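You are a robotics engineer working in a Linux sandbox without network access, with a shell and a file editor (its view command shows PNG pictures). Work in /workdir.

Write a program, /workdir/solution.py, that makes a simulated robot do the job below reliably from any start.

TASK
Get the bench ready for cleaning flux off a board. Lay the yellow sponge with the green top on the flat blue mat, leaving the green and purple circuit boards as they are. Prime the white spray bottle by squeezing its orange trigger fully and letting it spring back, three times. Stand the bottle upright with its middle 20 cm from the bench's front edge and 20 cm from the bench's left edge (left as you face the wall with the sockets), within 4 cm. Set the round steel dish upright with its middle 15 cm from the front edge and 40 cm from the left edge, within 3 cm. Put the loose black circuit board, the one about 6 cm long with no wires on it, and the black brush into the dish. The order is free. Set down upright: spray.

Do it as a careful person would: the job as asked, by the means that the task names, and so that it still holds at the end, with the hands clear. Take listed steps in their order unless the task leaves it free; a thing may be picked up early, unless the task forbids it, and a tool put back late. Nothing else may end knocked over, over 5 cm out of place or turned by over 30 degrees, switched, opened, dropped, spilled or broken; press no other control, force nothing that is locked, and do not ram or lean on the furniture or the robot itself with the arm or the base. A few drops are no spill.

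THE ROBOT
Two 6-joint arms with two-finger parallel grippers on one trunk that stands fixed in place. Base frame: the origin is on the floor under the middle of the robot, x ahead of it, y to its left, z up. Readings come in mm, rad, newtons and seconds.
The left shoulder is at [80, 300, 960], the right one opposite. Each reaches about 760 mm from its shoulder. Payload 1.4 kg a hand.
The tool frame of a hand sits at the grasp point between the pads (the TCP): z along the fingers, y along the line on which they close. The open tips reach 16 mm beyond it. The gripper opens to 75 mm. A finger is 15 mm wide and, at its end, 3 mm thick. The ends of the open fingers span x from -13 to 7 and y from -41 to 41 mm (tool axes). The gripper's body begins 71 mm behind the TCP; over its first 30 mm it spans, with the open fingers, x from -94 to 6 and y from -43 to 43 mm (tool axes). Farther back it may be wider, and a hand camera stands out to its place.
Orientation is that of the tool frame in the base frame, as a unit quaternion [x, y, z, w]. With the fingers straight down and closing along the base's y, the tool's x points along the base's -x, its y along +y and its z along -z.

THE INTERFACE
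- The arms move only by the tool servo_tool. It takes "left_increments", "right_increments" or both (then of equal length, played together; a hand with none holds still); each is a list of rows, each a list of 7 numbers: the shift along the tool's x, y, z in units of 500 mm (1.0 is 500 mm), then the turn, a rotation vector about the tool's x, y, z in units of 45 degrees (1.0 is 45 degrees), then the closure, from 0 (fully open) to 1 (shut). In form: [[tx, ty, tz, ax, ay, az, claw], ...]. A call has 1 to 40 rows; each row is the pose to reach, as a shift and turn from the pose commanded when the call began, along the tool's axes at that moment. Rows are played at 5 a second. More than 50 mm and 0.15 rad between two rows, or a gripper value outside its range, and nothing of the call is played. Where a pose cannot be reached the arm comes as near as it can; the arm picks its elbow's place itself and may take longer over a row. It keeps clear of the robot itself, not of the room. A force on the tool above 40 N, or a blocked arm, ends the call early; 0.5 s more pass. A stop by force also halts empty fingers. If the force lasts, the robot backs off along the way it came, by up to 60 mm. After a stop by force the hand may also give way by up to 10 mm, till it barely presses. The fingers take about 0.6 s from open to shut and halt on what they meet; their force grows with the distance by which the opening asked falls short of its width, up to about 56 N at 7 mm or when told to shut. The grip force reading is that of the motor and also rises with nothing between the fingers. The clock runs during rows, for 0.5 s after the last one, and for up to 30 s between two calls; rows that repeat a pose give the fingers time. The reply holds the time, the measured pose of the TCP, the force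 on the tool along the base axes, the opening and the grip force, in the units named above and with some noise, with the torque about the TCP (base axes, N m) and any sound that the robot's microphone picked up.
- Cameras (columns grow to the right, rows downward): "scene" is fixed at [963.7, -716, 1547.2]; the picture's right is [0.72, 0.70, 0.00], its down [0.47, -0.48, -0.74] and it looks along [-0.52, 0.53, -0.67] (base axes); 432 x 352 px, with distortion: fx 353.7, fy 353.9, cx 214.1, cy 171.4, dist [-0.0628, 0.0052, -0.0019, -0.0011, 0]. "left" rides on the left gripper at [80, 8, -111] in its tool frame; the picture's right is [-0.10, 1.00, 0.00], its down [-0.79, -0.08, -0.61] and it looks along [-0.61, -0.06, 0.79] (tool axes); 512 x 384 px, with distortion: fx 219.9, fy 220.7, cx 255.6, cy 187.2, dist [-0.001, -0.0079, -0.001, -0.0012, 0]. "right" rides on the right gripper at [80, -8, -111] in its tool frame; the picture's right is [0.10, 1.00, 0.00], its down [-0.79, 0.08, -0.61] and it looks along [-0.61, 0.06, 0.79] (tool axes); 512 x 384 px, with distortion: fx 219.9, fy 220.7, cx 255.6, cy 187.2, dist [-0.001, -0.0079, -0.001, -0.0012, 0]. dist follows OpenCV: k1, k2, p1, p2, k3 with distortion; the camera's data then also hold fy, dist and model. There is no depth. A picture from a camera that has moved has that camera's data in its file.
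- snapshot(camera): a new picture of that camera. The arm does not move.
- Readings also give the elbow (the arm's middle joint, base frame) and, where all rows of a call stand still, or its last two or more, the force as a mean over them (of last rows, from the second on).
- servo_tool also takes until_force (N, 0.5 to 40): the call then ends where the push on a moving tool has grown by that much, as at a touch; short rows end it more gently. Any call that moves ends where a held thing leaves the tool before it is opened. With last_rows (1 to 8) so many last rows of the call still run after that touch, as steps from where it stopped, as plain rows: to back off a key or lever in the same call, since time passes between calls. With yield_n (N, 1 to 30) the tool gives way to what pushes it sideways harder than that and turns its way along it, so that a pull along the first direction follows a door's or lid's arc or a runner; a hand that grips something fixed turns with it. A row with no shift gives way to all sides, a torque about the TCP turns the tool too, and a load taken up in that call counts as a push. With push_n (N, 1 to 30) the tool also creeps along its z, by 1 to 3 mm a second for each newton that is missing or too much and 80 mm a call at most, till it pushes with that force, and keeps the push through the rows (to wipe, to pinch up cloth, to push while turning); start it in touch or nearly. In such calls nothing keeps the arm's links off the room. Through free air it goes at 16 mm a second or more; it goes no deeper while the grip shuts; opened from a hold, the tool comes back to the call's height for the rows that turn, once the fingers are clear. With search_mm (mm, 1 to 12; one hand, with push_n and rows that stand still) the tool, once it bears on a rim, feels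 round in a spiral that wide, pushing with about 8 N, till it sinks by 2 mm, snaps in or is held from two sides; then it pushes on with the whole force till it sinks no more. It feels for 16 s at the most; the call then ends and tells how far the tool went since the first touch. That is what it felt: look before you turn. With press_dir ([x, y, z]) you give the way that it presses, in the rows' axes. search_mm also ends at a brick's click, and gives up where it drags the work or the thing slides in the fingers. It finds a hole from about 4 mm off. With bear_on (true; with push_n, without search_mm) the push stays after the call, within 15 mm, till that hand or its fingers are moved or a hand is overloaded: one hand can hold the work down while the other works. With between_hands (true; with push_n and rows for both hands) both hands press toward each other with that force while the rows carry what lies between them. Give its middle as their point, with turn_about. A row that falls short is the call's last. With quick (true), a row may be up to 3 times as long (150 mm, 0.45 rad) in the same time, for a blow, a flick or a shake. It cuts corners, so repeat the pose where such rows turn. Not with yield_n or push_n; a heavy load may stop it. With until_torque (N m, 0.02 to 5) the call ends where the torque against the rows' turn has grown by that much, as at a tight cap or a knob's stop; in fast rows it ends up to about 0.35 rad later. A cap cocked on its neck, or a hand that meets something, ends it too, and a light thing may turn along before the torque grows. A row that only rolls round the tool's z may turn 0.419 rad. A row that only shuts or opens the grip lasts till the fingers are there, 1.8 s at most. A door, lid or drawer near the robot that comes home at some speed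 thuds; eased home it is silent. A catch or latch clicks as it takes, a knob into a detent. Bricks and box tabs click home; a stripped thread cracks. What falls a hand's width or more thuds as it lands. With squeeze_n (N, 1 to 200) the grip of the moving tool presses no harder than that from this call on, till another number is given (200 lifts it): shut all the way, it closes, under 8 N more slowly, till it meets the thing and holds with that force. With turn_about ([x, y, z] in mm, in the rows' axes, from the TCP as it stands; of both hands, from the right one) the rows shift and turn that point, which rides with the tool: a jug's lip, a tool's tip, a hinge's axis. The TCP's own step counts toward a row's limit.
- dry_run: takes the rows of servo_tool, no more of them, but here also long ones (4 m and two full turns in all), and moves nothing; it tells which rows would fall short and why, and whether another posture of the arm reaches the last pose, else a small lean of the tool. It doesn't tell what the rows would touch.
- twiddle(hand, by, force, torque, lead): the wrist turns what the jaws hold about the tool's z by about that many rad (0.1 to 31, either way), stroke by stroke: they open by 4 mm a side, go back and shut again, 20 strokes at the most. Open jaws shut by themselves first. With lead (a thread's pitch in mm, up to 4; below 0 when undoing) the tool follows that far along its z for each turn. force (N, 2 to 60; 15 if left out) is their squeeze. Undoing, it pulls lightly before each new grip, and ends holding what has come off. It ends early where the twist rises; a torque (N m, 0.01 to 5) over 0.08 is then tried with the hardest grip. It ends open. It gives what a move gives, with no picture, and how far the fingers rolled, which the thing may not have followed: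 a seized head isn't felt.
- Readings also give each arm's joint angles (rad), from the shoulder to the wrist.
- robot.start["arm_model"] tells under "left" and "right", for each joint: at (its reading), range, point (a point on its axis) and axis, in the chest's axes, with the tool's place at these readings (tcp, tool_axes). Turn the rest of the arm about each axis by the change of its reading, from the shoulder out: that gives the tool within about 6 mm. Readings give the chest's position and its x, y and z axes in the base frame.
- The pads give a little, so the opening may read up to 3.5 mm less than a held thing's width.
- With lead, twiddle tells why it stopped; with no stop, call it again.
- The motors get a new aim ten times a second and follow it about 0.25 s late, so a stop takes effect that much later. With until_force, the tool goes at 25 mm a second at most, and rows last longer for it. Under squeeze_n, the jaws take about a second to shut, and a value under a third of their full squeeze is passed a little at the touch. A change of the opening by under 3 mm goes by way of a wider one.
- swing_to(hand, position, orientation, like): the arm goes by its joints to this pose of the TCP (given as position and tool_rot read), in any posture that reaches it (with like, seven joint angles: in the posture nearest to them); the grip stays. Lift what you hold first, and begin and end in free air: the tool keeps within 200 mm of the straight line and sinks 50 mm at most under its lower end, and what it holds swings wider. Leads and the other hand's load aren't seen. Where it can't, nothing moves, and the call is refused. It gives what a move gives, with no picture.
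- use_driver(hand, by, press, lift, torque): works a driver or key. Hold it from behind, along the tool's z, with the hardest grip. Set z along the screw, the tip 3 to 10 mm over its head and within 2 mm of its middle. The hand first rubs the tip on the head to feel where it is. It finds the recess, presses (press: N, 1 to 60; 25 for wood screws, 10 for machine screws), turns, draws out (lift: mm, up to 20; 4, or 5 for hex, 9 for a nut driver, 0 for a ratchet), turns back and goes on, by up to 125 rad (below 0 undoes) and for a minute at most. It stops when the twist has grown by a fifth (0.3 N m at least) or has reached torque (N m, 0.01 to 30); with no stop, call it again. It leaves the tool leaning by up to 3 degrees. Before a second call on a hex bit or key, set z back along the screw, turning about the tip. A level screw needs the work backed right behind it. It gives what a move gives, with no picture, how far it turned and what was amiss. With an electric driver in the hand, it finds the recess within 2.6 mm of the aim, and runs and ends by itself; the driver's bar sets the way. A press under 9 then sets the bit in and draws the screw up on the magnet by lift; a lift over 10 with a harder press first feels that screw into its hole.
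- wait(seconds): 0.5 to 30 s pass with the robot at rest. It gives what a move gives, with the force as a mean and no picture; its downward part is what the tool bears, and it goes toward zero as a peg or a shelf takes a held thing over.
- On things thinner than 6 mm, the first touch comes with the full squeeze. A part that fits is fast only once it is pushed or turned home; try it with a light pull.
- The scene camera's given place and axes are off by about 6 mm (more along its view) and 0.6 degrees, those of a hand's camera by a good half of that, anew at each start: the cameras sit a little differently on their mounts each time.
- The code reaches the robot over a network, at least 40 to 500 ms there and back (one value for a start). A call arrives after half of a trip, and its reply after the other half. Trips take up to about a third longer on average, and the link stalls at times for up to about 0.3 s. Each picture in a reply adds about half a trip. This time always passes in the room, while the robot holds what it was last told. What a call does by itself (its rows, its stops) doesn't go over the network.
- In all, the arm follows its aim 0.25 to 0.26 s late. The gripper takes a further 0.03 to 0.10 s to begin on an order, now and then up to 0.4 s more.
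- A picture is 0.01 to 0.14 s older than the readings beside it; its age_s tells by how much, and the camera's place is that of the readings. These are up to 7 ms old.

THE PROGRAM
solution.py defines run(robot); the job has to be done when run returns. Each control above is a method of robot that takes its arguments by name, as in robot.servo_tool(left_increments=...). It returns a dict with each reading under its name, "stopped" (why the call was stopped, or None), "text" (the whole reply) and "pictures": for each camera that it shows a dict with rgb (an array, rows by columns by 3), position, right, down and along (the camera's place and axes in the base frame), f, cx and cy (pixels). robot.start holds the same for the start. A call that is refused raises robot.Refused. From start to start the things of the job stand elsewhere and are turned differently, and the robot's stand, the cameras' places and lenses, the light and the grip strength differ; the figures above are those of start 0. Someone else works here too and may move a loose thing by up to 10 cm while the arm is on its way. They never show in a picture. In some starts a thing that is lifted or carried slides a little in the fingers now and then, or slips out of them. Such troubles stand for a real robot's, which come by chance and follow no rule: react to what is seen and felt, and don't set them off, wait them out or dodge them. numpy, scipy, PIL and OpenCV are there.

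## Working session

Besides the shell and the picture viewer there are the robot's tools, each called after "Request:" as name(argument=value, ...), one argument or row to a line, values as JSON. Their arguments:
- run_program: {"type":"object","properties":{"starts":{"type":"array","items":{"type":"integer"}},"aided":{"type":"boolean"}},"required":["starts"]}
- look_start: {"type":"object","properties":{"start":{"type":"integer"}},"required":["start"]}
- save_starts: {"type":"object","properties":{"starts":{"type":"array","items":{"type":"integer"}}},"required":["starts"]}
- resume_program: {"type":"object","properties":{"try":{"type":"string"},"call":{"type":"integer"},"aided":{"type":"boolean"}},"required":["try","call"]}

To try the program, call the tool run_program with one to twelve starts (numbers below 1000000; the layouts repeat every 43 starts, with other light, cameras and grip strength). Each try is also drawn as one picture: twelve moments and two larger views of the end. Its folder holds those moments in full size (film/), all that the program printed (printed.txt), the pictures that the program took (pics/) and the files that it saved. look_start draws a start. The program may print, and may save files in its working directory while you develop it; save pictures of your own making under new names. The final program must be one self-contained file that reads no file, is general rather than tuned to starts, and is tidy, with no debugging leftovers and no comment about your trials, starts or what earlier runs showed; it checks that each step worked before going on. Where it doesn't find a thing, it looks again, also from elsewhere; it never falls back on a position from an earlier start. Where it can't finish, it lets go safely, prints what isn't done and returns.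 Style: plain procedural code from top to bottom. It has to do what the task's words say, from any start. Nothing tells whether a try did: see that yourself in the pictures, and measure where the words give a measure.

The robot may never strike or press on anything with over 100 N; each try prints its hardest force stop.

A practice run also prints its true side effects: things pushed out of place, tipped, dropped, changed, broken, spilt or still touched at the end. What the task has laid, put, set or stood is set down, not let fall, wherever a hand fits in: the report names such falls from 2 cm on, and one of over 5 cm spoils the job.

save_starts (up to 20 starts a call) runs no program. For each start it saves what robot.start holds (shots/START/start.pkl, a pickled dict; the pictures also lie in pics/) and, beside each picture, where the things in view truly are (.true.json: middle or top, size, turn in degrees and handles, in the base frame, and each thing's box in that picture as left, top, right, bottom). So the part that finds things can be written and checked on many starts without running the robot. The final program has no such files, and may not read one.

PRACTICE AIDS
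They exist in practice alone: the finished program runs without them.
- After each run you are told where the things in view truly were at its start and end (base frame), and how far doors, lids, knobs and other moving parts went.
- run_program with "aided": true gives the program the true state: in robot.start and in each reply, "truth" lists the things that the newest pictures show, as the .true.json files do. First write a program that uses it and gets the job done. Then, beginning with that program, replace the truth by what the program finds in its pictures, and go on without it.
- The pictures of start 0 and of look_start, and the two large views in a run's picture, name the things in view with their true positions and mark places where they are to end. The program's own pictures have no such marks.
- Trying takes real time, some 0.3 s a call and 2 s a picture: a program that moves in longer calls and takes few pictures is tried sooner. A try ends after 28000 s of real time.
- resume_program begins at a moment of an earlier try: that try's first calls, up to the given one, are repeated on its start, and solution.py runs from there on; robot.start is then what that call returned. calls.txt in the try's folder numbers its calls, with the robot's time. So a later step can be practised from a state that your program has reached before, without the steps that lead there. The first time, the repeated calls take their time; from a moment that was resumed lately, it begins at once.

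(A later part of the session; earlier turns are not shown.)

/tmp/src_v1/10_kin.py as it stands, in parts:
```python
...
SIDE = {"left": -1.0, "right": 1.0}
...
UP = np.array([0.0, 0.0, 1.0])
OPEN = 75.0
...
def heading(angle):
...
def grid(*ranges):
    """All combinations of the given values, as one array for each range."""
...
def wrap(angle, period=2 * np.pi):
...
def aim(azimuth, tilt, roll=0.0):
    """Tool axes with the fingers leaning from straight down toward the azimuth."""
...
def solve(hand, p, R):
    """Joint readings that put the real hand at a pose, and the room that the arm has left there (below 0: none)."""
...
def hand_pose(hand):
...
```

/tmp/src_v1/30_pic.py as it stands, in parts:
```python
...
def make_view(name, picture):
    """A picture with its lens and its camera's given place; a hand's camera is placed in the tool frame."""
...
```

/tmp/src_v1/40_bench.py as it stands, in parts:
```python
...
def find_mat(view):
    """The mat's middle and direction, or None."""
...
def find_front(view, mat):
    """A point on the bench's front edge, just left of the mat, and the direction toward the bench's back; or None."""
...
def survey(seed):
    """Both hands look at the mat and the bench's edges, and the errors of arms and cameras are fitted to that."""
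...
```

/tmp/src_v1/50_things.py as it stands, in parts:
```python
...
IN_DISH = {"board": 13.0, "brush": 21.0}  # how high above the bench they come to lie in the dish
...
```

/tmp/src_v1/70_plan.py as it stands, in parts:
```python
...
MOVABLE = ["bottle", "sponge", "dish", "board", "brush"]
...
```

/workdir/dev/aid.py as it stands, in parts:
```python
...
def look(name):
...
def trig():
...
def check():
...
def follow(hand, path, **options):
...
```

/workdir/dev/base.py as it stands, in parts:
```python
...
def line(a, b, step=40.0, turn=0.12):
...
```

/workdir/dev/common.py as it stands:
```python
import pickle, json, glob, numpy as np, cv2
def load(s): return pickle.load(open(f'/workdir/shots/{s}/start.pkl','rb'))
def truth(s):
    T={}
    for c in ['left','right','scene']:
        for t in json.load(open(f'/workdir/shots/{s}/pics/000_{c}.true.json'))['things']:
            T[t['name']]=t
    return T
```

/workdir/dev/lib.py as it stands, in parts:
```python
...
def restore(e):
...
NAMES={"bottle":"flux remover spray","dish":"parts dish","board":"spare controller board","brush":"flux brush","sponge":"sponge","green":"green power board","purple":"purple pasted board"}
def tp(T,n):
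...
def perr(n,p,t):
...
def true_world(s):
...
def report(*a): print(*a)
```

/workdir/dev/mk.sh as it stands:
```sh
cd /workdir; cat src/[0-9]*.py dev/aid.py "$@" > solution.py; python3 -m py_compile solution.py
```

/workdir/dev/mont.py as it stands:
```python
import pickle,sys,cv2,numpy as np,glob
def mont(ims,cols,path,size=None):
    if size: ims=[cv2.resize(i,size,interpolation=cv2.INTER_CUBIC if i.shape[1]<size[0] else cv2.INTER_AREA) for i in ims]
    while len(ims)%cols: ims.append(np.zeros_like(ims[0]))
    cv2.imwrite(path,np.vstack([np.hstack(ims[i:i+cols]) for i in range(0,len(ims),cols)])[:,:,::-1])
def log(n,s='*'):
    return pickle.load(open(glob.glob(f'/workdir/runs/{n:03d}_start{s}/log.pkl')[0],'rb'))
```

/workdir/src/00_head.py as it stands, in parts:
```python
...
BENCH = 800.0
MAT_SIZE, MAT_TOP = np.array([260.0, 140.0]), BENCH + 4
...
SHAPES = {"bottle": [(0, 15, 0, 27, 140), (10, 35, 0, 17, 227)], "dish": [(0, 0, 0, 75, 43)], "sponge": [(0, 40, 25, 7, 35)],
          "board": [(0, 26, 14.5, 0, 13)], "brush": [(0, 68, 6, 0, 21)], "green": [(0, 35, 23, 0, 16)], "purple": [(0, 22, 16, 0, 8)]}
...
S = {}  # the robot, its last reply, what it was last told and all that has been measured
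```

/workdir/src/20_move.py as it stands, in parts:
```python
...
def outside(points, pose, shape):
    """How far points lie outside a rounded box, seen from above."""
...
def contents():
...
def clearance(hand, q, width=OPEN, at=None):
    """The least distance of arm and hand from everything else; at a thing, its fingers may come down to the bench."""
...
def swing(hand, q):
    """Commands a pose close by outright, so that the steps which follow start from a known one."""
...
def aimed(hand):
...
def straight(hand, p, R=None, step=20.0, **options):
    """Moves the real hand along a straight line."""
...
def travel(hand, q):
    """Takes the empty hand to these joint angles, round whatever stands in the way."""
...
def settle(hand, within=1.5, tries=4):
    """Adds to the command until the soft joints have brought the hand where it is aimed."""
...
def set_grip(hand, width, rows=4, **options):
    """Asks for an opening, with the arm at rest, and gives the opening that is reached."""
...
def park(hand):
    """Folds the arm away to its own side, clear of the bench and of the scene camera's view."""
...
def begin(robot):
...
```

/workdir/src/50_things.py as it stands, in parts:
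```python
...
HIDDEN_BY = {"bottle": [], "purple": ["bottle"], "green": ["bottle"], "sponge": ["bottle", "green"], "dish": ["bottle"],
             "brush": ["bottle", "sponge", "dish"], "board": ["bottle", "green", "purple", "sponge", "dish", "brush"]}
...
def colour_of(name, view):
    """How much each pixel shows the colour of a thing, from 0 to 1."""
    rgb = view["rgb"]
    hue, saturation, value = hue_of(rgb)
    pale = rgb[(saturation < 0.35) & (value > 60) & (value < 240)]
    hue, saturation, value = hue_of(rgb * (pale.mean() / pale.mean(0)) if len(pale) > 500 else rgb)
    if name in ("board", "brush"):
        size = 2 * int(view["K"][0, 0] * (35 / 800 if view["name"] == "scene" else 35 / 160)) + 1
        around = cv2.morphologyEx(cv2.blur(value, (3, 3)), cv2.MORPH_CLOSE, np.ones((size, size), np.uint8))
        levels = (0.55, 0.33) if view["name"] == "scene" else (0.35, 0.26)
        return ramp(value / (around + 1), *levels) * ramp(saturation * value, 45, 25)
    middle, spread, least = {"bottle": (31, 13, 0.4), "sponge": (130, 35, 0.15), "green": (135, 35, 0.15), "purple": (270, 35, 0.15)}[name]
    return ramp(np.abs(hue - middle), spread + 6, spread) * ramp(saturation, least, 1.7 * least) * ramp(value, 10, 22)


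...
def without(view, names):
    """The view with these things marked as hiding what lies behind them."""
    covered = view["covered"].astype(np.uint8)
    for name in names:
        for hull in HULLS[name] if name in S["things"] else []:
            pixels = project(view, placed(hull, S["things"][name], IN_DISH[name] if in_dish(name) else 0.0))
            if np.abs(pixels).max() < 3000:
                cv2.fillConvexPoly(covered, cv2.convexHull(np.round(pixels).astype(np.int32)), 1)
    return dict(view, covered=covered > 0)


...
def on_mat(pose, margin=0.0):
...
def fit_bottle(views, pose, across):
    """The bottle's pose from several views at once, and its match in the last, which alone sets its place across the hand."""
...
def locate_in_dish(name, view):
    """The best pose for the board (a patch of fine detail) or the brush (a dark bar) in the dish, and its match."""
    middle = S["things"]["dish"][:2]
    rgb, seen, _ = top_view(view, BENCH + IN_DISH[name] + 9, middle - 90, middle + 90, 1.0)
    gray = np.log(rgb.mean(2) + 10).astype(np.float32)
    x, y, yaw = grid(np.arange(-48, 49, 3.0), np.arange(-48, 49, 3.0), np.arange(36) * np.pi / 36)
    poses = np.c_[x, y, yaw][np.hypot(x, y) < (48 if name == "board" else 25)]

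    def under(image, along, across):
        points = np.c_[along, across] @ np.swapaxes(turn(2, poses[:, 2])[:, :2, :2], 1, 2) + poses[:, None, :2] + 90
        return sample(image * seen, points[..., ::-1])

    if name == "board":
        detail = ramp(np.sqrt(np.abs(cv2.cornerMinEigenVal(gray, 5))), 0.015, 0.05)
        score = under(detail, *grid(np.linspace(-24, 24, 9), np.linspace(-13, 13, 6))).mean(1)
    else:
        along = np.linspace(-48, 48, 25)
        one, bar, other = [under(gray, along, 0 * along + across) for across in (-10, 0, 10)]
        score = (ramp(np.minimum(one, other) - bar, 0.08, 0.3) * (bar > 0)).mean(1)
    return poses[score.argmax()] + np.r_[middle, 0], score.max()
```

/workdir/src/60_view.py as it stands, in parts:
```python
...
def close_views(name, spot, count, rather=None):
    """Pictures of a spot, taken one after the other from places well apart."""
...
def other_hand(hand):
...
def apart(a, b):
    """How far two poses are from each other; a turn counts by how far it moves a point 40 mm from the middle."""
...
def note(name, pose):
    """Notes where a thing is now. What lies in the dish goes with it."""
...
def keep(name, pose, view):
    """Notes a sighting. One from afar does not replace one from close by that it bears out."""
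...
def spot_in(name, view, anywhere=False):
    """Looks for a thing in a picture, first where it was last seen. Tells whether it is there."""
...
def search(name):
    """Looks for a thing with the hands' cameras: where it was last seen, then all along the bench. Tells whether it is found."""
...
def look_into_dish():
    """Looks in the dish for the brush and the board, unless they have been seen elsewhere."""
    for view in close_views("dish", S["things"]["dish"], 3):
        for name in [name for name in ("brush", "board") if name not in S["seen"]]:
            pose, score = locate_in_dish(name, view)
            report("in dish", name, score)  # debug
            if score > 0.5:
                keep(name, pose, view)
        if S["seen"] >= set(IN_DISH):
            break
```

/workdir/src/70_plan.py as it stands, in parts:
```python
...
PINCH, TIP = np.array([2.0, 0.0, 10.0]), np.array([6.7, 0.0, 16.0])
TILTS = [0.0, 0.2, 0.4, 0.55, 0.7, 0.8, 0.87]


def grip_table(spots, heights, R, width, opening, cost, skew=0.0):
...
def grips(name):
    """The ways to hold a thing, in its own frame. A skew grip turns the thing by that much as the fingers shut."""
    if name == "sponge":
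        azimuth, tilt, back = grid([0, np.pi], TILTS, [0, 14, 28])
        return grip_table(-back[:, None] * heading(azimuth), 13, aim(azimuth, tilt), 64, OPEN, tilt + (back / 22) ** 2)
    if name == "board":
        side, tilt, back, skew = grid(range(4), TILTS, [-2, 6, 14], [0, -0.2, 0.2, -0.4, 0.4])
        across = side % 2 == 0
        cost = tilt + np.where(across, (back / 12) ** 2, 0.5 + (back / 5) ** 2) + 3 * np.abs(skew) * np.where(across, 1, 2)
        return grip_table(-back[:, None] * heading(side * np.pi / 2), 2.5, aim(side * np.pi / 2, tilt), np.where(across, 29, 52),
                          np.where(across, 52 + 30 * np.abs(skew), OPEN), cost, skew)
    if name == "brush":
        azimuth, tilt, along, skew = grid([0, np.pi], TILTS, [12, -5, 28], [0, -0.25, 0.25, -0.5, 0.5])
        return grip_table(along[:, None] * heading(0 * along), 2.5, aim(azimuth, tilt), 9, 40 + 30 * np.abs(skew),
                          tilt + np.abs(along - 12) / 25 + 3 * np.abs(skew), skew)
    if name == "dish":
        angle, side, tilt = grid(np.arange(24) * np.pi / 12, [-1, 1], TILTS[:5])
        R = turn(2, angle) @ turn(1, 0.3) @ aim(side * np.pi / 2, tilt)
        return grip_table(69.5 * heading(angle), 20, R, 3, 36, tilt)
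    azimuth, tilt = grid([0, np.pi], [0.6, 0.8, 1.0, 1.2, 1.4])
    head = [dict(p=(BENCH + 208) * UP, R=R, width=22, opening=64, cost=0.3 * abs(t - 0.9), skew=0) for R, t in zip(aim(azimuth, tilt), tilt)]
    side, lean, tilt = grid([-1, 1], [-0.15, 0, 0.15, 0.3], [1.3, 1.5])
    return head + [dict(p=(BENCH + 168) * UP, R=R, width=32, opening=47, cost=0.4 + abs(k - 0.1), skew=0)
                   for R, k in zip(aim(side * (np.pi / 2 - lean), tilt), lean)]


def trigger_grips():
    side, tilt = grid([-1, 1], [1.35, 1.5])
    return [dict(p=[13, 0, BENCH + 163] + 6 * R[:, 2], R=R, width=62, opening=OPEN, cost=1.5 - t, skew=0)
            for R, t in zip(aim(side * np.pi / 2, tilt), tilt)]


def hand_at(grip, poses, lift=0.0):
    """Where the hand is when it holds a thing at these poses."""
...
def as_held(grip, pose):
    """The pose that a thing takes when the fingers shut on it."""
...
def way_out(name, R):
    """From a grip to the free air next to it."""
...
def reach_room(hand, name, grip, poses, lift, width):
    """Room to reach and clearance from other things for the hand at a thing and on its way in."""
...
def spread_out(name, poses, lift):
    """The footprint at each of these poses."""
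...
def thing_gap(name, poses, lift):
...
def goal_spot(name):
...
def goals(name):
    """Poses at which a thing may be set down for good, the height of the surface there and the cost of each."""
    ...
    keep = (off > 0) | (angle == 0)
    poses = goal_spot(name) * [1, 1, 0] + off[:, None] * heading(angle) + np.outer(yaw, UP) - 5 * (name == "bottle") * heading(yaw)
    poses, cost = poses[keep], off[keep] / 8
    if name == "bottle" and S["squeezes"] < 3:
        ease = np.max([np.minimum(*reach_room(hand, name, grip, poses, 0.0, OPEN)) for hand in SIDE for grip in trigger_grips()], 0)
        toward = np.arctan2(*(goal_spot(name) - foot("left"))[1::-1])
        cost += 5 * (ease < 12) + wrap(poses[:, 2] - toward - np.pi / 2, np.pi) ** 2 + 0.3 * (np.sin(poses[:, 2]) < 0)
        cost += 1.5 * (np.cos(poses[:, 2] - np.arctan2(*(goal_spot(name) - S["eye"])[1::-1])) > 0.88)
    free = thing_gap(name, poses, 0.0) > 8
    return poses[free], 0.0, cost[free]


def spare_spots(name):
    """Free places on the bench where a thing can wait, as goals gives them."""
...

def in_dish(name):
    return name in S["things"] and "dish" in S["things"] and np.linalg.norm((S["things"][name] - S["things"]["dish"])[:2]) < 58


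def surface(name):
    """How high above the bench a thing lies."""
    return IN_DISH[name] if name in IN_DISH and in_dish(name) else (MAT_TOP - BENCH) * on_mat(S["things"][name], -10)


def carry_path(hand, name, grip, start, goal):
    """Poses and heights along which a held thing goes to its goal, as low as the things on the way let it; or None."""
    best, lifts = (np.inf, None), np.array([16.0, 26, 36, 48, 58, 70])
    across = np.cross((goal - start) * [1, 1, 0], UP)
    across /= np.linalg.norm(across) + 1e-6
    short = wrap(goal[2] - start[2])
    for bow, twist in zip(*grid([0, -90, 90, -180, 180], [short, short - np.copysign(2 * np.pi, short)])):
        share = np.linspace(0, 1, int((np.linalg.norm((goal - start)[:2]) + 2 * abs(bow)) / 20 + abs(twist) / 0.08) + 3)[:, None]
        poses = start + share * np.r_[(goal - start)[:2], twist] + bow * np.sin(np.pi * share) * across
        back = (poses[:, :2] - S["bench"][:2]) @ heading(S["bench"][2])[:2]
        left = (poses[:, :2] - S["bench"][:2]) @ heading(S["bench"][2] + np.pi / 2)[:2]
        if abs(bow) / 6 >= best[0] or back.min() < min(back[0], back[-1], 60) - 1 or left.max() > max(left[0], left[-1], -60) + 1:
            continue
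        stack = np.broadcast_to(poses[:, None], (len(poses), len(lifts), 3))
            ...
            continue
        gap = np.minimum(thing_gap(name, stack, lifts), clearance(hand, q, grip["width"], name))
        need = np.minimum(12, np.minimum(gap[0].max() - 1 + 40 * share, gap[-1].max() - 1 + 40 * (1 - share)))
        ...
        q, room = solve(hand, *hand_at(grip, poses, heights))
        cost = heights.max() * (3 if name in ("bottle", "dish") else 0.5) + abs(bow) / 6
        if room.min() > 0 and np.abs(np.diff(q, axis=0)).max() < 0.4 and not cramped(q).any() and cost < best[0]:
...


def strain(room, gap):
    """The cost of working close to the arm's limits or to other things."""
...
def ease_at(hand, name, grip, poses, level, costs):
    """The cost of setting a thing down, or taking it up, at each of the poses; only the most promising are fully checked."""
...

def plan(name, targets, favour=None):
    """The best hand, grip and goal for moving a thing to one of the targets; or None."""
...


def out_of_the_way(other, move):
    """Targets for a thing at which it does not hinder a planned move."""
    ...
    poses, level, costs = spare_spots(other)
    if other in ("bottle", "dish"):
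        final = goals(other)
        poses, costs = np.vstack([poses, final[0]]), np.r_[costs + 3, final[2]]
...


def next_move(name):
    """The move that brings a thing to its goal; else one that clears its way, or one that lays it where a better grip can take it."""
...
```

```bash
cd /workdir; python3 - <<'E'
def sub(f,a,b,n=1):
    s=open(f).read(); assert s.count(a)>=1,(f,a); open(f,'w').write(s.replace(a,b) if n==0 else s.replace(a,b,n))
sub('src/50_things.py','''(bar > 0)).mean(1)''','''(bar > 0)).mean(1) - np.hypot(*poses.T[:2]) / 500''')
sub('src/60_view.py','if score > 0.5:','if score > 0.65:')
f='src/70_plan.py'
sub(f,'''TILTS = [0.0, 0.2, 0.4, 0.55, 0.7, 0.8, 0.87]
''','''TILTS = [0.0, 0.2, 0.4, 0.55, 0.7, 0.8, 0.87]
HANG = {"bottle": 13.0, "dish": 10.0}  # how much lower a heavy thing may hang than the readings tell
''')
sub(f,'''    side, lean, tilt = grid([-1, 1], [-0.15, 0, 0.15, 0.3], [1.3, 1.5])
    return head + [dict(p=(BENCH + 168) * UP, R=R, width=32, opening=47, cost=0.4 + abs(k - 0.1), skew=0)
                   for R, k in zip(aim(side * (np.pi / 2 - lean), tilt), lean)]''',
'''    side, lean, tilt = grid([-1, 1], [-0.15, 0, 0.15], [1.35, 1.5])
    return head + [dict(p=(BENCH + 156) * UP - 5 * R[:, 2], R=R, width=31, opening=47, cost=1.8 + abs(k), skew=0)
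                   for R, k in zip(aim(side * (np.pi / 2 - lean), tilt), lean)]''')
sub(f,'''    side, tilt = grid([-1, 1], [1.35, 1.5])
    return [dict(p=[13, 0, BENCH + 163] + 6 * R[:, 2], R=R, width=62, opening=OPEN, cost=1.5 - t, skew=0)''',
'''    """The ways to have one finger before the trigger and the other behind the neck, under the head's tail."""
    side, tilt = grid([-1, 1], [1.35, 1.5])
    return [dict(p=[14, 0, BENCH + 149] + 2 * R[:, 2], R=R, width=62, opening=OPEN, cost=3 * (1.5 - t), skew=0)''')
sub(f,'''    free = thing_gap(name, poses, 0.0) > 8
    return poses[free], 0.0, cost[free]''','''    cost += 0.3 * np.maximum(8 - outside(spread_out(name, poses, 0.0), S["mat"], (0, *MAT_SIZE / 2, 0)).min(-1), 0)
    free = thing_gap(name, poses, 0.0) > 8
    return poses[free], 0.0, cost[free]''')
sub(f,'''def in_dish(name):
    return name in S["things"] and "dish" in S["things"] and np.linalg.norm((S["things"][name] - S["things"]["dish"])[:2]) < 58


''','')
sub(f,'IN_DISH[name] if name in IN_DISH and in_dish(name) else','IN_DISH[name] if in_dish(name) else')
sub(f,'''    best, lifts = (np.inf, None), np.array([16.0, 26, 36, 48, 58, 70])''','''    best, hang = (np.inf, None), HANG.get(name, 0.0)
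    lifts = np.array([20.0, 29, 38, 48, 58, 70]) + hang''')
sub(f,'thing_gap(name, stack, lifts), clearance','thing_gap(name, stack, lifts - hang), clearance')
s=open(f).read()
i=s.index('def plan(');j=s.index('def out_of_the_way(')
s=s[:i]+'''def taking_cost(name, hand, grip):
    """The cost of bringing a hand to a grip on a thing where it lies. Grips like those that have failed cost more."""
    pose = as_held(grip, S["things"][name])
    p, R = hand_at(grip, pose)
    if solve(hand, p, R)[1] < 0:
        return np.inf
    cost = grip["cost"] + strain(*reach_room(hand, name, grip, pose, surface(name), grip["opening"]))
    cost += 0.8 * sum((name, hand) == miss[:2] and np.linalg.norm(miss[2] - grip["R"]) < 0.4 for miss in S["misses"])
    return cost + 9 * any(name == "dish" and outside(p, S["things"][other], SHAPES[other][0]) < 28 for other in contents())


def plan(name, targets):
    """The best hand, grip and goal for moving a thing to one of the targets; or None."""
    poses, level, costs = targets
    options = []
    for hand in SIDE if len(poses) else []:
        for grip in grips(name):
            start, cost = as_held(grip, S["things"][name]), taking_cost(name, hand, grip)
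            if np.isfinite(cost):
                total = cost + ease_at(hand, name, grip, poses, level, costs + 0.15 * np.abs(wrap(poses[:, 2] - start[2])))
                options += [(total[k], hand, grip, start, poses[k]) for k in np.argsort(total)[:12:4] if np.isfinite(total[k])]
    for cost, hand, grip, start, goal in sorted(options, key=lambda option: option[0])[:40]:
        path = carry_path(hand, name, grip, start, goal)
        if path is not None:
            return {"name": name, "hand": hand, "grip": grip, "goal": goal, "level": level, "path": path, "cost": cost}
    return None


'''+s[j:]
i=s.index('def next_move(')
s=s[:i]+'''def next_move(name, loose):
    """The move that brings a thing to its goal; else one that takes a loose thing out of its way, or lays it down for a better grip."""
    targets = goals(name)
    loose = [other for other in loose if other != name and other in S["seen"] and not in_dish(other)]
    if not len(targets[0]):
        for other in loose if name in HANG else []:
            if outside(spread_out(other, S["things"][other], 0.0), goal_spot(name), (0, 0, 0, 65 if name == "bottle" else 85)).min() < 0:
                return plan(other, spare_spots(other))
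        return None
    direct = plan(name, targets)
    endings = [(grip["cost"] + ease_at(hand, name, grip, *targets).min(), hand, grip) for hand in SIDE for grip in grips(name)
               if name == "sponge" or (direct is None and not grip["skew"])]
    endings = sorted([ending for ending in endings if np.isfinite(ending[0])], key=lambda ending: ending[0])
    enough = min([ending[0] - 4.2 for ending in endings] + [targets[2].min()]) + 5 if name == "sponge" else 7.0
    if direct and (direct["cost"] < enough or S["detours"].get(name, 0) > 2):
        return direct
    S["detours"][name] = S["detours"].get(name, 0) + 1
    for other in loose:
        pose = S["things"].pop(other)
        freed = plan(name, goals(name))
        S["things"][other] = pose
        move = freed and freed["cost"] < enough and plan(other, out_of_the_way(other, freed))
        if move:
            return move
    poses, level, costs = spare_spots(name)
    onward = [cost + ease_at(hand, name, grip, poses, level, costs) for cost, hand, grip in endings[:12] if cost < enough]
    return (onward and plan(name, (poses, level, np.min(onward, 0)))) or direct


'''
s=s.replace('''    if name in ("board", "brush"):
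        yaw, side''','''    if name in IN_DISH:
        yaw, side''').replace('''(3 if name in ("bottle", "dish") else 0.5)''','(3 if hang else 0.5)').replace('''    if other in ("bottle", "dish"):
        final''','''    if other in HANG:
        final''')
open(f,'w').write(s)
E
cat > src/80_do.py <<'E'
# ---------------------------------------------------------------- handling

SQUEEZE = {"sponge": 7, "board": 30, "brush": 35, "dish": 200, "bottle": 200}
PRESS = {"sponge": 1, "board": 2, "brush": 2, "dish": 4, "bottle": 5}


def lag(hand):
    """How far the hand is from where it is aimed."""
    return hand_pose(hand)[0] - aimed(hand)[0]


def grip_pose(name, grip):
    return hand_at(grip, as_held(grip, S["things"][name]), surface(name))


def look_again(name, hand, views):
    """Measures a thing from the hand that stands before it. Tells whether it is still where it was."""
    before = S["things"][name]
    views.append(look(hand))
    if name == "bottle":
        across = np.cross(aimed(hand)[1][:, 2], UP)
        pose, score = fit_bottle(views, before, across / np.linalg.norm(across))
        report("fit", pose - before, score)  # debug
        if score > 0.5:
            keep(name, pose, views[-1])
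            return apart(pose, before) < 25
    if not spot_in(name, views[-1]):
        report("not seen", name)  # debug
        S["empty"].append((name, before))
        return False
    report("hover", name, S["things"][name] - before)  # debug
    return name != "bottle" and apart(S["things"][name], before) < 20


def reach_for(name, hand, grip):
    """Puts the open fingers round a thing, looking at it on the way. If that fails, takes them away again and tells so."""
    views = []
    for view in close_views(name, S["things"][name], 2, hand) if name == "bottle" else []:
        if spot_in(name, view):
            views.append(view)
            break
    p, R = grip_pose(name, grip)
    q, room = solve(hand, p + way_out(name, R), R)
    if room < 0 or clearance(hand, q) < 0 or not (park(other_hand(hand)) and travel(hand, q)):
        return False
    for share, step in ((0.6, 12), (0, 7)):
        S["tag"] = f"hover {share} {name}"  # debug
        if not look_again(name, hand, views):
            break
        room, gap = reach_room(hand, name, grip, as_held(grip, S["things"][name]), surface(name), grip["opening"])
        if room < -1 or gap < -3:
            report("no room", room, gap)  # debug
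            break
        p, R = grip_pose(name, grip)
        if share == 0:
            set_grip(hand, grip["opening"], 1)
        if not straight(hand, p + share * way_out(name, R), R, step) or np.linalg.norm(lag(hand)) > 20:
            report("blocked", lag(hand))  # debug
            break
        settle(hand, 1.5, 3 if share else 2)
        if np.linalg.norm(lag(hand)) > 7:
            report("blocked", lag(hand))  # debug
            break
        if share == 0:
            return True
    back_out(name, hand, S["reply"][hand + "_grip_width"], aimed(hand)[0] - p)
    return False


def back_out(name, hand, width, already=0.0):
    """Opens the fingers this wide, takes them away from the thing and opens them fully."""
    set_grip(hand, min(width, OPEN), 2)
    report("opened", lag(hand), S["reply"][hand + "_force"])  # debug
    p, R = aimed(hand)
    straight(hand, p + way_out(name, R) - already, R, 12)
    set_grip(hand, OPEN, 1)
    swing(hand, S[hand]["aim"])


def holds(hand, grip):
    """Whether the fingers stand as far apart as the thing makes them; a sponge gives a good deal."""
    least = 16 if grip["width"] > 60 else max(grip["width"] - 6, 1)
    return least < S["reply"][hand + "_grip_width"] < grip["width"] + 6


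def held_pose(hand, grip):
    """Where the thing in the hand is."""
    p, R = hand_pose(hand)
    turned = R @ grip["R"].T
    return np.r_[(p - turned @ grip["p"])[:2], np.arctan2(turned[1, 0], turned[0, 0])]


def carry(hand, grip, poses, heights):
    """Takes the held thing along a path, a stretch at a time. Tells whether it arrived."""
    q = solve(hand, *hand_at(grip, poses, heights))[0]
    stops = not straight(hand, *hand_at(grip, poses[0], heights[0]), 8)
    for first in range(1, len(q), 6):
        if stops > 2 or not holds(hand, grip):
            return False
        settle(hand, 4, 2)
        stretch = list(q[first:first + 6])
        stops += not follow(hand, stretch + stretch[-1:])
        carried()  # debug
    if not holds(hand, grip):
        return False
    settle(hand, 2.5, 2)
    return holds(hand, grip) and np.linalg.norm((held_pose(hand, grip) - poses[-1])[:2]) < 25


def over_dish(hand, goal):
    """The goal, put right by a last look at the dish; or None if the dish is not there."""
    before = S["things"]["dish"]
    if not (spot_in("dish", look(hand)) or spot_in("dish", look("scene"))):
        return None
    moved = (S["things"]["dish"] - before) * [1, 1, 0]
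    report("dish", moved)  # debug
    return goal + moved if np.linalg.norm(moved) < 20 else None


def lower(name, hand, grip, pose, level):
    """Lowers the held thing until the surface bears it. Tells whether its way down was free."""
    p, R = hand_at(grip, pose, level)
    straight(hand, np.r_[p[:2], aimed(hand)[0][2]], R, 8)
    straight(hand, p + (8 + HANG.get(name, 0)) * UP, R, 8)
    report("above", lag(hand), S["reply"][hand + "_force"])  # debug
    if name in IN_DISH and lag(hand)[2] > 14:
        return False
    settle(hand)
    follow(hand, [S[hand]["aim"]] * 15, push_n=PRESS[name], press_dir=(-S[hand]["told"][1][2]).tolist())
    report("down", lag(hand), S["reply"][hand + "_force"])  # debug
    return True


def shift(move):
    """Picks a thing up and sets it down as planned; where it can't go there, puts it back. Tells whether it got there."""
    name, hand, grip, goal = move["name"], move["hand"], move["grip"], move["goal"]
    report("move", name, hand, S["things"][name], goal, move["cost"], np.arccos(-grip["R"][2, 2]), grip["width"], move["path"][1].max())  # debug
    if not reach_for(name, hand, grip):
        return False
    start, level = as_held(grip, S["things"][name]), surface(name)
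    path = carry_path(hand, name, grip, start, goal)
    if path is not None:
        set_grip(hand, 0, 2, squeeze_n=SQUEEZE[name])
    report("grip", path is not None, S["reply"][hand + "_grip_width"], S["reply"][hand + "_gripper_force"], lag(hand))  # debug
    if path is None or not holds(hand, grip):
        back_out(name, hand, grip["opening"])
        return False
    arrived = carry(hand, grip, *path)
    report("carried", arrived, S["reply"][hand + "_grip_width"], lag(hand))  # debug
    S["tag"] = "held " + name  # debug
    if arrived and name in IN_DISH and move["level"] > 0:
        goal = over_dish(hand, goal)
    else:  # debug
        look(hand)  # debug
    arrived = arrived and goal is not None and lower(name, hand, grip, goal, move["level"])
    if not arrived and holds(hand, grip):
        here = np.linalg.norm((path[0] - held_pose(hand, grip)) * [1, 1, 0], axis=1).argmin()
        if carry(hand, grip, path[0][here::-1], path[1][here::-1]):
            lower(name, hand, grip, start, level)
    note(name, held_pose(hand, grip))
    back_out(name, hand, min(grip["width"] + (20 if name == "dish" or grip["width"] == 22 else 12), grip["opening"]))
    S["tag"] = "left " + name  # debug
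    look(hand)  # debug
    return arrived


def prime(hand, grip):
    """Squeezes the trigger to its stop and lets it come back, until three strokes are counted. Tells whether they are."""
    report("prime", hand, np.arccos(-grip["R"][2, 2]))  # debug
    if not reach_for("bottle", hand, grip):
        return False
    S["tag"] = "priming"  # debug
    look(hand)  # debug
    while S["squeezes"] < 3:
        squeezed = set_grip(hand, 0, 5, squeeze_n=32)
        report("trigger", squeezed, S["reply"][hand + "_gripper_force"], trig(), lag(hand))  # debug
        set_grip(hand, min(squeezed + 7, OPEN), 1)
        pushes_back = S["reply"][hand + "_gripper_force"] > 1.5
        report("  half", S["reply"][hand + "_grip_width"], S["reply"][hand + "_gripper_force"], trig())  # debug
        set_grip(hand, OPEN, 5)
        look(hand)  # debug
        report("  open", trig())  # debug
        if not (43 < squeezed < 55 and pushes_back):
            break
        S["squeezes"] += 1
    back_out("bottle", hand, OPEN)
    S["seen close"].discard("bottle")
    return S["squeezes"] >= 3


E
cat > src/90_main.py <<'E'
# ---------------------------------------------------------------- the job

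JOBS = {"sponge": "laying the sponge on the mat", "bottle": "standing the bottle at its place", "priming": "priming the bottle",
        "dish": "setting the dish at its place", "board": "putting the board into the dish", "brush": "putting the brush into the dish"}


def glance():
    """Parks the arms and notes what the scene camera shows outside the dish. Gives the picture."""
    for hand in SIDE:
        park(hand)
    S["tag"] = "review"  # debug
    view, inside = look("scene"), contents()
    S["seen"] = set()
    for name in HIDDEN_BY:
        if name not in inside:
            spot_in(name, view, True)
    check()  # debug
    S["tag"] = "search"  # debug
    if "bottle" not in S["seen"]:
        search("bottle")
    return view


def review():
    """Finds all things anew, with the hands' cameras where the scene camera does not show them."""
    view = glance()
    mat = find_mat(view)
    if mat is not None and np.linalg.norm((mat - S["mat"])[:2]) > 10:
        report("mat", mat - S["mat"])  # debug
        S["mat"] = mat
    if ("dish" in S["seen"] or search("dish")) and not S["seen"] >= set(IN_DISH):
        S["tag"] = "inside"  # debug
        look_into_dish()
    S["tag"] = "search"  # debug
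    for name in HIDDEN_BY:
        if name not in S["seen"] and name not in HANG and (name in MOVABLE or name not in S["things"]):
            report("search", name)  # debug
            if not (in_dish(name) and spot_in(name, view, True)):
                search(name)


def finished(job):
    if job == "priming":
        return S["squeezes"] >= 3
    if job not in S["seen"]:
        return False
    pose = S["things"][job]
    if job in IN_DISH:
        return in_dish(job)
    if job == "sponge":
        boards = [name for name in ("green", "purple") if name in S["things"]]
        return on_mat(pose, 4) and all(outside(spread_out(job, pose, 0.0), S["things"][name], SHAPES[name][0]).min() > -3 for name in boards)
    middle = pose[:2] + 5 * (job == "bottle") * heading(pose[2])[:2]
    return np.linalg.norm(middle - goal_spot(job)[:2]) < (27 if job == "bottle" else 23 if contents() else 18)


def attempt(job, loose, last_resort):
    """Makes one move toward a job, for which the loose things may be shifted. Tells whether there was one to make."""
    name = "bottle" if job == "priming" else job
    needed = {name, *{"sponge": ["green", "purple"], "board": ["dish"], "brush": ["dish"]}.get(job, [])}
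    if name not in S["seen"] or not needed <= set(S["things"]):
        return False
    if job == "priming":
        cost, hand, grip = min([(taking_cost(name, hand, grip), hand, grip) for hand in SIDE for grip in trigger_grips()], key=lambda c: c[0])
        if cost < 4:
            if not prime(hand, grip):
                S["misses"].append((name, hand, grip["R"]))
            return True
        if not last_resort:
            return False
    move = next_move(name, loose)
    if not move:
        return False
    S["urgent"] = job if move["name"] != name else None
    if not shift(move):
        S["misses"].append((move["name"], move["hand"], move["grip"]["R"]))
    return True


def get_bearings():
    """Finds the mat and the bench, and measures the errors of arms and cameras. Tells whether that worked."""
    spot_in("bottle", make_view("scene", S["robot"].start["pictures"]["scene"]), True)
    for hand in ("right", "left"):
        park(hand)
    for seed in range(4):
        view = look("scene")
        mat = find_mat(view)
        front = None if mat is None else find_front(view, mat)
        if front is None:
            continue
        S["mat"], S["bench"] = mat, front
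        glance()
        S["tag"] = "cal"  # debug
        if survey(seed):
            S["seen close"] = set()
            return True
    return False


def run(robot):
    begin(robot)
    if not get_bearings():
        print("Nothing is done: the mat and the bench's edges could not be made out.")
        return
    for tries_left in range(24, -1, -1):
        review()
        jobs = sorted([job for job in JOBS if not finished(job)], key=lambda job: job != S["urgent"])
        unfinished = [name for name in MOVABLE if name in jobs]
        if not (tries_left and (any(attempt(job, unfinished, False) for job in jobs) or any(attempt(job, MOVABLE, True) for job in jobs))):
            break
    for hand in SIDE:
        park(hand)
    print("Not done: " + "; ".join(JOBS[job] for job in jobs) + "." if jobs else "All done.")
    final()  # debug
E
cat >> dev/aid.py <<'E'
def carried():
    T = {t["name"]: t for t in S["reply"].get("truth") or []}
    hand = "left" if S["left"]["grip"] > 0.5 else "right"
    out = [f"{n} {np.array(T[k]['centre']).round()} y{T[k].get('yaw')} t{T[k].get('tilt')}" for n, k in NAMES.items() if k in T and np.linalg.norm((T[k]["centre"] - hand_pose(hand)[0])[:2]) < 80]
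    report("  seg", lag(hand), S["reply"][hand + "_grip_width"], hand_pose(hand)[0].round(), *out)
def final():
    S["tag"] = "final"; look("scene"); report("final", S["squeezes"])
E
cat > dev/t2.py <<'E'
from lib import *
for s in map(int,sys.argv[1:]):
    true_world(s);line=[f'{s:2d}'];S['seen']=set(S['things'])
    def shift(P):
        global t
        g=P['grip'];path=P['path'];m=P['name'];note(m,P['goal'])
        line.append(f"{m[:3]}{'' if finished(m) else '*'} {P['hand'][0]} c{P['cost']:.1f} t{np.arccos(-g['R'][2,2]):.1f} w{g['width']} h{path[1].max():.0f}"+(f" {time.time()-t:.0f}s" if time.time()-t>8 else ''))
        if m=='sponge' and finished(m): line[-1]+=f" cov{share(P['goal']):.2f}"
        return True
    def prime(hand,grip):
        S['squeezes']=3;line.append(f"P {hand[0]}{taking_cost('bottle',hand,grip):.1f}");return True
    for k in range(14):
        t=time.time()
        jobs = sorted([job for job in JOBS if not finished(job)], key=lambda job: job != S["urgent"])
        unfinished = [name for name in MOVABLE if name in jobs]
        if not (any(attempt(job, unfinished, False) for job in jobs) or any(attempt(job, MOVABLE, True) for job in jobs)): break
    print(" | ".join(line),jobs or '',flush=True)
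E
cd dev; (timeout 560 python3 t2.py $(seq 0 2 29) > o1.txt 2>&1 &) ; timeout 560 python3 t2.py $(seq 1 2 29) > o2.txt 2>&1; sleep 15; sort -n o1.txt o2.txt
```

```text
                                                  ~~~~^^^^^^^^^^^^^^^^^^
                                                  ~~~~^^^^^^^^^^^^^^^^^^
                              ~^^^^^^^^^
                              ~^^^^^^^^^
                  ~~~~~~^^^^^^
                  ~~~~~~^^^^^^
                ~~~~~~~^^^^^^^^^^^^^^^^^^^^^^^^
                ~~~~~~~^^^^^^^^^^^^^^^^^^^^^^^^
            ~~~^^^^^^^^^^^^^^^^^^^^^^^^^^^^^^^^^^^^^^^^^^^^^^^^^
            ~~~^^^^^^^^^^^^^^^^^^^^^^^^^^^^^^^^^^^^^^^^^^^^^^^^^
           ~~~~~^^^^^^
           ~~~~~^^^^^^
           ~~~~~~~~~^^^^^^^^^^^^^^^^^^
           ~~~~~~~~~^^^^^^^^^^^^^^^^^^
    if not (any(attempt(job, unfinished, False) for job in jobs) or any(attempt(job, MOVABLE, True) for job in jobs)): break
    if not (any(attempt(job, unfinished, False) for job in jobs) or any(attempt(job, MOVABLE, True) for job in jobs)): break
    if not (any(attempt(job, unfinished, False) for job in jobs) or any(attempt(job, MOVABLE, True) for job in jobs)): break
    if not (any(attempt(job, unfinished, False) for job in jobs) or any(attempt(job, MOVABLE, True) for job in jobs)): break
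    if not reach_for(name, hand, grip):
    if not reach_for(name, hand, grip):
    if not shift(move):
    if not shift(move):
    if room < 0 or clearance(hand, q) < 0 or not (park(other_hand(hand)) and travel(hand, q)):
    if room < 0 or clearance(hand, q) < 0 or not (park(other_hand(hand)) and travel(hand, q)):
    return np.abs(joints(hand) - q).max() < 0.05 or travel(hand, q)
    return np.abs(joints(hand) - q).max() < 0.05 or travel(hand, q)
    return np.delete(np.array(S["reply"][hand + "_joint angles"], float), 2)
    return np.delete(np.array(S["reply"][hand + "_joint angles"], float), 2)
  File "/workdir/dev/t2.py", line 16, in <genexpr>
  File "/workdir/dev/t2.py", line 16, in <genexpr>
  File "/workdir/dev/t2.py", line 16, in <module>
  File "/workdir/dev/t2.py", line 16, in <module>
  File "/workdir/src/10_kin.py", line 117, in joints
  File "/workdir/src/10_kin.py", line 117, in joints
  File "/workdir/src/20_move.py", line 194, in park
  File "/workdir/src/20_move.py", line 194, in park
  File "/workdir/src/80_do.py", line 138, in shift
  File "/workdir/src/80_do.py", line 138, in shift
  File "/workdir/src/80_do.py", line 44, in reach_for
  File "/workdir/src/80_do.py", line 44, in reach_for
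  File "/workdir/src/90_main.py", line 75, in attempt
  File "/workdir/src/90_main.py", line 75, in attempt
KeyError: 'reply'
KeyError: 'reply'
Traceback (most recent call last):
Traceback (most recent call last):
move sponge left [386.   40.   -0.4] [655.   192.     0.17] 4.862010418439992 0.6999999999999998 64 29.0
move sponge left [513.    57.     0.79] [697.    92.     0.17] 5.283909766032773 0.87 64 29.0
```

```bash
cd /workdir/dev; sed -i 's/^    for k in range(14):/    lib.shift=shift;lib.prime=prime\n    for k in range(14):/; s/^from lib import \*/from lib import *\nimport lib/' t2.py; (timeout 560 python3 t2.py $(seq 0 2 29) > o1.txt 2>&1 &) ; timeout 560 python3 t2.py $(seq 1 2 29) > o2.txt 2>&1; sleep 15; sort -n o1.txt o2.txt
```

```text
 0 | spo l c5.3 t0.9 w64 h29 cov0.73 | bot l c0.6 t1.2 w22 h33 | P l0.0 | dis l c0.0 t0.3 w3 h30 | boa r c0.8 t0.6 w29 h58 | bru r c0.5 t0.4 w9 h58 
 1 | spo l c4.9 t0.7 w64 h29 cov0.77 | bot l c0.9 t0.8 w22 h33 | P l0.0 | dis l c0.0 t0.3 w3 h30 | boa r c0.5 t0.4 w29 h58 | bru r c0.5 t0.2 w9 h58 
 2 | spo l c4.9 t0.8 w64 h29 cov0.77 | bot r c0.7 t1.4 w22 h33 | P l0.0 | dis l c0.0 t0.3 w3 h30 | boa r c0.7 t0.6 w29 h58 | bru r c0.2 t0.2 w9 h58 
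 3 | spo l c5.0 t0.8 w64 h29 cov0.77 | bot r c0.5 t1.4 w22 h33 | P l0.0 | dis r c0.0 t0.3 w3 h30 | boa r c1.2 t0.4 w52 h58 | bru r c0.3 t0.2 w9 h58 
 4 | spo l c5.0 t0.8 w64 h29 cov0.77 | bot l c1.6 t0.8 w22 h33 | P r0.0 | dis l c0.0 t0.3 w3 h30 | boa r c3.2 t0.9 w52 h58 | bru r c0.6 t0.6 w9 h58 
 5 | spo l c5.1 t0.8 w64 h29 cov0.77 | bot l c1.8 t1.4 w31 h33 | P l0.0 | dis r c0.0 t0.3 w3 h39 | boa r c0.9 t0.7 w29 h58 | bru r c1.6 t0.7 w9 h58 
 6 | spo r c6.3 t0.9 w64 h38 cov0.64 | bot r c0.6 t1.4 w22 h33 | P l0.0 | dis l c0.0 t0.3 w3 h30 | boa r c1.4 t0.6 w52 h58 | bru r c0.6 t0.4 w9 h58 
 7 | bot* r c7.4 t1.5 w31 h33 | spo l c5.1 t0.7 w64 h29 cov0.77 | bot l c2.1 t1.5 w31 h33 | P l0.0 | dis l c0.0 t0.3 w3 h30 | boa r c0.5 t0.4 w29 h58 | bru r c0.5 t0.4 w9 h58 
 8 | spo l c5.2 t0.7 w64 h29 cov0.76 | bot r c0.2 t1.2 w22 h33 | P l0.0 | dis l c0.0 t0.3 w3 h30 | boa r c0.4 t0.4 w29 h58 | bru r c0.2 t0.2 w9 h58 
 9 | spo l c4.8 t0.7 w64 h29 cov0.77 | bot l c1.3 t0.8 w22 h33 | P r0.0 | dis r c0.0 t0.3 w3 h30 | boa r c1.2 t0.4 w52 h58 | bru r c0.4 t0.4 w9 h58 
10 | spo l c4.8 t0.6 w64 h29 cov0.77 | bot l c1.2 t0.8 w22 h33 | P l0.0 | dis l c0.0 t0.3 w3 h30 | boa r c0.5 t0.2 w29 h58 | bru r c0.2 t0.0 w9 h58 
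11 | spo l c4.9 t0.7 w64 h29 cov0.77 | bot l c1.8 t1.4 w31 h33 | P l0.0 | dis r c0.0 t0.3 w3 h30 | boa r c0.4 t0.4 w29 h58 | bru r c0.2 t0.2 w9 h58 
12 | spo l c4.8 t0.6 w64 h29 cov0.76 | bot l c1.8 t1.4 w31 h33 | P l0.0 | dis l c0.0 t0.3 w3 h30 | boa r c2.3 t0.8 w29 h58 | bru r c0.2 t0.2 w9 h58 
13 | spo l c4.9 t0.8 w64 h29 cov0.77 | bot l c1.6 t1.0 w22 h33 | P r0.0 | dis l c0.0 t0.3 w3 h30 | boa r c0.8 t0.6 w29 h58 | bru r c1.6 t0.8 w9 h58 
14 | spo l c5.0 t0.7 w64 h29 cov0.77 | bot r c1.7 t1.4 w22 h33 | P l0.0 | dis l c0.0 t0.3 w3 h30 | boa r c1.3 t0.4 w52 h58 | bru r c0.5 t0.4 w9 h58 
15 | spo l c4.9 t0.8 w64 h29 cov0.77 | bot l c2.1 t0.8 w22 h33 | P l0.0 | dis r c0.0 t0.3 w3 h30 | boa r c0.8 t0.7 w29 h58 | bru r c2.3 t0.8 w9 h58 
16 | spo r c6.6 t0.9 w64 h29 cov0.65 | bot l c1.0 t0.8 w22 h33 | P l0.0 | dis r c0.0 t0.3 w3 h30 | boa r c0.6 t0.6 w29 h58 | bru r c1.6 t0.6 w9 h58 
17 | spo l c4.9 t0.8 w64 h29 cov0.77 | bot l c1.6 t0.8 w22 h33 | P r0.0 | dis l c0.0 t0.3 w3 h30 | boa r c1.8 t0.7 w52 h58 | bru r c0.4 t0.4 w9 h58 
18 | spo l c6.4 t0.7 w64 h20 cov0.63 | bot r c0.2 t1.4 w22 h33 | P l0.0 | dis r c0.0 t0.3 w3 h30 | boa r c1.6 t0.6 w52 h58 | bru r c0.5 t0.4 w9 h58 
19 | spo l c4.9 t0.8 w64 h29 cov0.77 | bot l c0.8 t1.0 w22 h33 | P l0.0 | dis l c0.0 t0.3 w3 h30 | boa r c1.8 t0.7 w52 h58 | bru r c0.5 t0.4 w9 h58 
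20 | spo l c4.8 t0.4 w64 h29 cov0.77 | bot l c1.9 t1.4 w31 h33 | P l0.4 | dis l c0.0 t0.3 w3 h30 | boa r c1.2 t0.4 w52 h58 | bru r c0.4 t0.2 w9 h58 
21 | spo l c4.7 t0.4 w64 h29 cov0.77 | bot l c0.7 t1.0 w22 h33 | P l0.0 | dis l c0.0 t0.3 w3 h30 | boa r c0.4 t0.2 w29 h58 | bru r c0.3 t0.2 w9 h58 
22 | spo r c6.9 t0.9 w64 h29 cov0.65 | bot l c2.1 t1.4 w31 h33 | P l0.0 | dis r c0.0 t0.3 w3 h30 | boa r c4.2 t0.9 w52 h58 | bru r c0.5 t0.4 w9 h58 
23 | spo l c4.9 t0.8 w64 h29 cov0.77 | bot l c1.8 t1.4 w31 h33 | P l0.0 | dis l c0.0 t0.3 w3 h30 | boa r c0.3 t0.2 w29 h58 | bru r c0.3 t0.2 w9 h58 
24 | bot* r c5.6 t1.4 w22 h61 | spo l c5.3 t0.9 w64 h29 cov0.73 | bot r c0.3 t1.2 w22 h42 | P l0.0 | dis r c0.0 t0.3 w3 h30 | boa r c0.6 t0.6 w29 h58 | bru r c0.5 t0.4 w9 h58 
25 | bot* r c7.2 t1.4 w31 h61 | spo l c4.9 t0.7 w64 h29 cov0.77 | bot r c0.4 t1.2 w22 h33 | P l0.0 | dis l c0.0 t0.3 w3 h30 | boa r c1.2 t0.4 w52 h58 | bru r c1.8 t0.7 w9 h58 
26 | spo r c10.3 t0.7 w64 h20 cov0.64 | bot l c0.7 t1.2 w22 h33 | P l0.0 | dis l c0.0 t0.3 w3 h30 | boa r c1.2 t0.4 w52 h58 | bru r c0.3 t0.2 w9 h58 
27 | spo l c4.9 t0.6 w64 h29 cov0.77 | bot l c1.4 t0.8 w22 h33 | P r0.0 | dis l c0.0 t0.3 w3 h30 | boa r c0.9 t0.7 w29 h58 | bru r c0.4 t0.4 w9 h58 
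28 | bot* r c6.8 t1.2 w22 h51 | spo l c5.0 t0.7 w64 h29 cov0.77 | bot r c0.5 t1.2 w22 h51 | P l0.0 | dis l c0.0 t0.3 w3 h30 | boa r c0.4 t0.4 w29 h58 | bru r c0.5 t0.4 w9 h58 
29 | spo l c5.1 t0.8 w64 h29 cov0.77 | bot l c1.2 t1.0 w22 h33 | P l0.0 | dis l c0.0 t0.3 w3 h30 | boa r c1.1 t0.7 w29 h58 | bru r c0.5 t0.4 w9 h58 
```

```bash
cd /workdir/dev; cat > v4.py <<'E'
from lib import *
for s in (0,12,2,17,7,24):
    L=log(11,s)
    for i,e in enumerate(L[:-1]):
        n=L[i+1]
        if e['tag'] in('bottle','priming') and n['tag']==e['tag'] and e['name']!='scene' and L[i-1]['tag']!=e['tag']:
            a=restore(e);ok=spot_in('bottle',a);p0=S['things']['bottle'];b=restore(n);T={t['name']:t for t in n['truth']}
            if tp(T,'bottle') is None: continue
            R=hand_pose(n['name'])[1];ac=np.cross(R[:,2],UP);ac/=np.linalg.norm(ac);dp=np.cross(UP,ac)
            t=time.time();p,sc=fit_bottle([a,b],p0,ac);t=time.time()-t
            f=lambda p:np.array([(p-tp(T,'bottle'))@dp,(p-tp(T,'bottle'))@ac,perr('bottle',p,tp(T,'bottle'))[2]]).round()
            print(s,i,e['tag'],ok,f(p0),f(p),f'{sc:.2f} {t:.1f}s',f(fit_bottle([b],p0,ac)[0]))
E
python3 v4.py; cd ..; sh dev/mk.sh
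```

```text
0 26 bottle True [-3.  1.  5.] [-1.  3.  6.] 0.93 0.4s [ 3.  3. 11.]
0 31 priming True [-3.  1.  8.] [-4.  3.  2.] 0.93 0.4s [-1.  2.  2.]
12 26 bottle True [ 1. -0.  5.] [ 2. -2.  5.] 0.94 0.4s [ 5. -3.  3.]
12 31 priming True [ 1. -1.  2.] [ 1.  1. -1.] 0.92 0.4s [ 3.  1. -2.]
12 35 priming True [2. 0. 2.] [2. 0. 2.] 0.92 0.4s [3. 0. 0.]
12 39 priming True [ 1. -0.  4.] [ 1. -0.  2.] 0.92 0.4s [ 3. -0.  1.]
12 43 bottle True [1. 0. 7.] [ 1. -1.  9.] 0.94 0.4s [ 6. -2.  6.]
12 48 priming True [ 2. -0.  4.] [ 1. -0.  3.] 0.93 0.4s [ 3. -1. -0.]
12 52 priming True [0. 0. 9.] [ 2. -2.  4.] 0.90 0.4s [ 3. -2.  2.]
2 26 bottle True [ 1. -9. -1.] [ 3. -8. -0.] 0.95 0.4s [ 5. -9. -1.]
2 31 priming True [-6. -3.  4.] [-3. -1. -1.] 0.80 0.4s [ 0. -1.  1.]
2 35 priming True [-6. -5.  5.] [-3. -1. -1.] 0.85 0.4s [-0. -2. -0.]
2 39 priming True [-7. -6.  2.] [-4. -3. -1.] 0.89 0.3s [-0. -3.  0.]
2 43 priming True [-7. -7.  3.] [-4. -2. -1.] 0.89 0.3s [-1. -3. -1.]
2 47 priming True [-3. -7. 12.] [-0. -6.  0.] 0.87 0.3s [ 5. -7.  1.]
2 51 bottle True [-6.  6.  4.] [-6.  3.  1.] 0.95 0.4s [-3.  4.  0.]
17 23 bottle True [-4. -1.  1.] [-1. -4. -0.] 0.93 0.4s [ 2. -4.  0.]
17 28 priming True [ 0. -4. -1.] [ 4. -3. -1.] 0.93 0.3s [ 6. -4.  0.]
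17 32 priming True [ 1. -4.  0.] [ 3. -2. -1.] 0.89 0.4s [ 4. -3. -1.]
17 36 priming True [ 4. -4.  7.] [ 5. -6.  7.] 0.89 0.4s [ 8. -6.  3.]
17 40 bottle True [-2. -3. -2.] [ 2. -3. -1.] 0.95 0.4s [ 4. -3. -3.]
17 45 priming True [-2. -3.  4.] [ 2. -5.  0.] 0.85 0.4s [ 4. -5.  1.]
17 50 priming True [-0. -3.  3.] [ 3. -4.  2.] 0.77 0.4s [ 5. -4. -3.]
17 55 priming True [-0. -3.  4.] [ 4. -4.  2.] 0.83 0.3s [ 6. -3.  0.]
17 59 bottle True [-2. -3. -2.] [ 2. -4.  2.] 0.92 0.4s [ 5. -4.  3.]
17 64 priming True [ 0. -3.  7.] [ 3. -3.  4.] 0.92 0.4s [ 6. -3.  3.]
7 39 bottle True [ 3.  0. -0.] [ 3. -1.  0.] 0.91 0.3s [ 8. -1. -3.]
7 44 bottle True [-0.  0. -2.] [ 3. -1. -0.] 0.95 0.4s [ 7. -2.  1.]
7 49 priming True [ 1. -1. -3.] [ 4. -1. -0.] 0.81 0.4s [ 6. -0.  2.]
7 53 priming True [ 2. -0. -7.] [ 3. -2. -2.] 0.80 0.3s [ 5. -1.  0.]
7 57 priming True [ 2.  1. -2.] [ 2. -0.  1.] 0.88 0.4s [ 6. -0.  1.]
7 67 bottle True [ 1.  3. -3.] [ 4.  1. -1.] 0.95 0.3s [6. 0. 0.]
24 38 bottle False [-62. 180.  43.] [-58. 165.  42.] 0.00 0.3s [-62. 168.  43.]
24 43 bottle False [-62. 180.  43.] [-59. 170.  42.] 0.06 0.4s [-60. 169.  43.]
24 48 bottle False [-61. 180.  43.] [-59. 165.  43.] 0.00 0.3s [-61. 168.  43.]
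24 53 bottle False [-61. 180.  43.] [-57. 182.  43.] 0.10 0.3s [-58. 179.  46.]
24 58 bottle False [-61. 180.  43.] [-58. 165.  42.] 0.00 0.3s [-61. 168.  43.]
24 63 bottle False [-187.  -32.   43.] [-184.  -42.   42.] 0.00 0.3s [-187.  -44.   43.]
24 68 bottle False [-187.  -33.   43.] [-184.  -43.   43.] 0.00 0.3s [-187.  -45.   43.]
24 73 bottle False [-190.   -4.   43.] [-187.  -13.   42.] 0.00 0.3s [-190.  -16.   43.]
```

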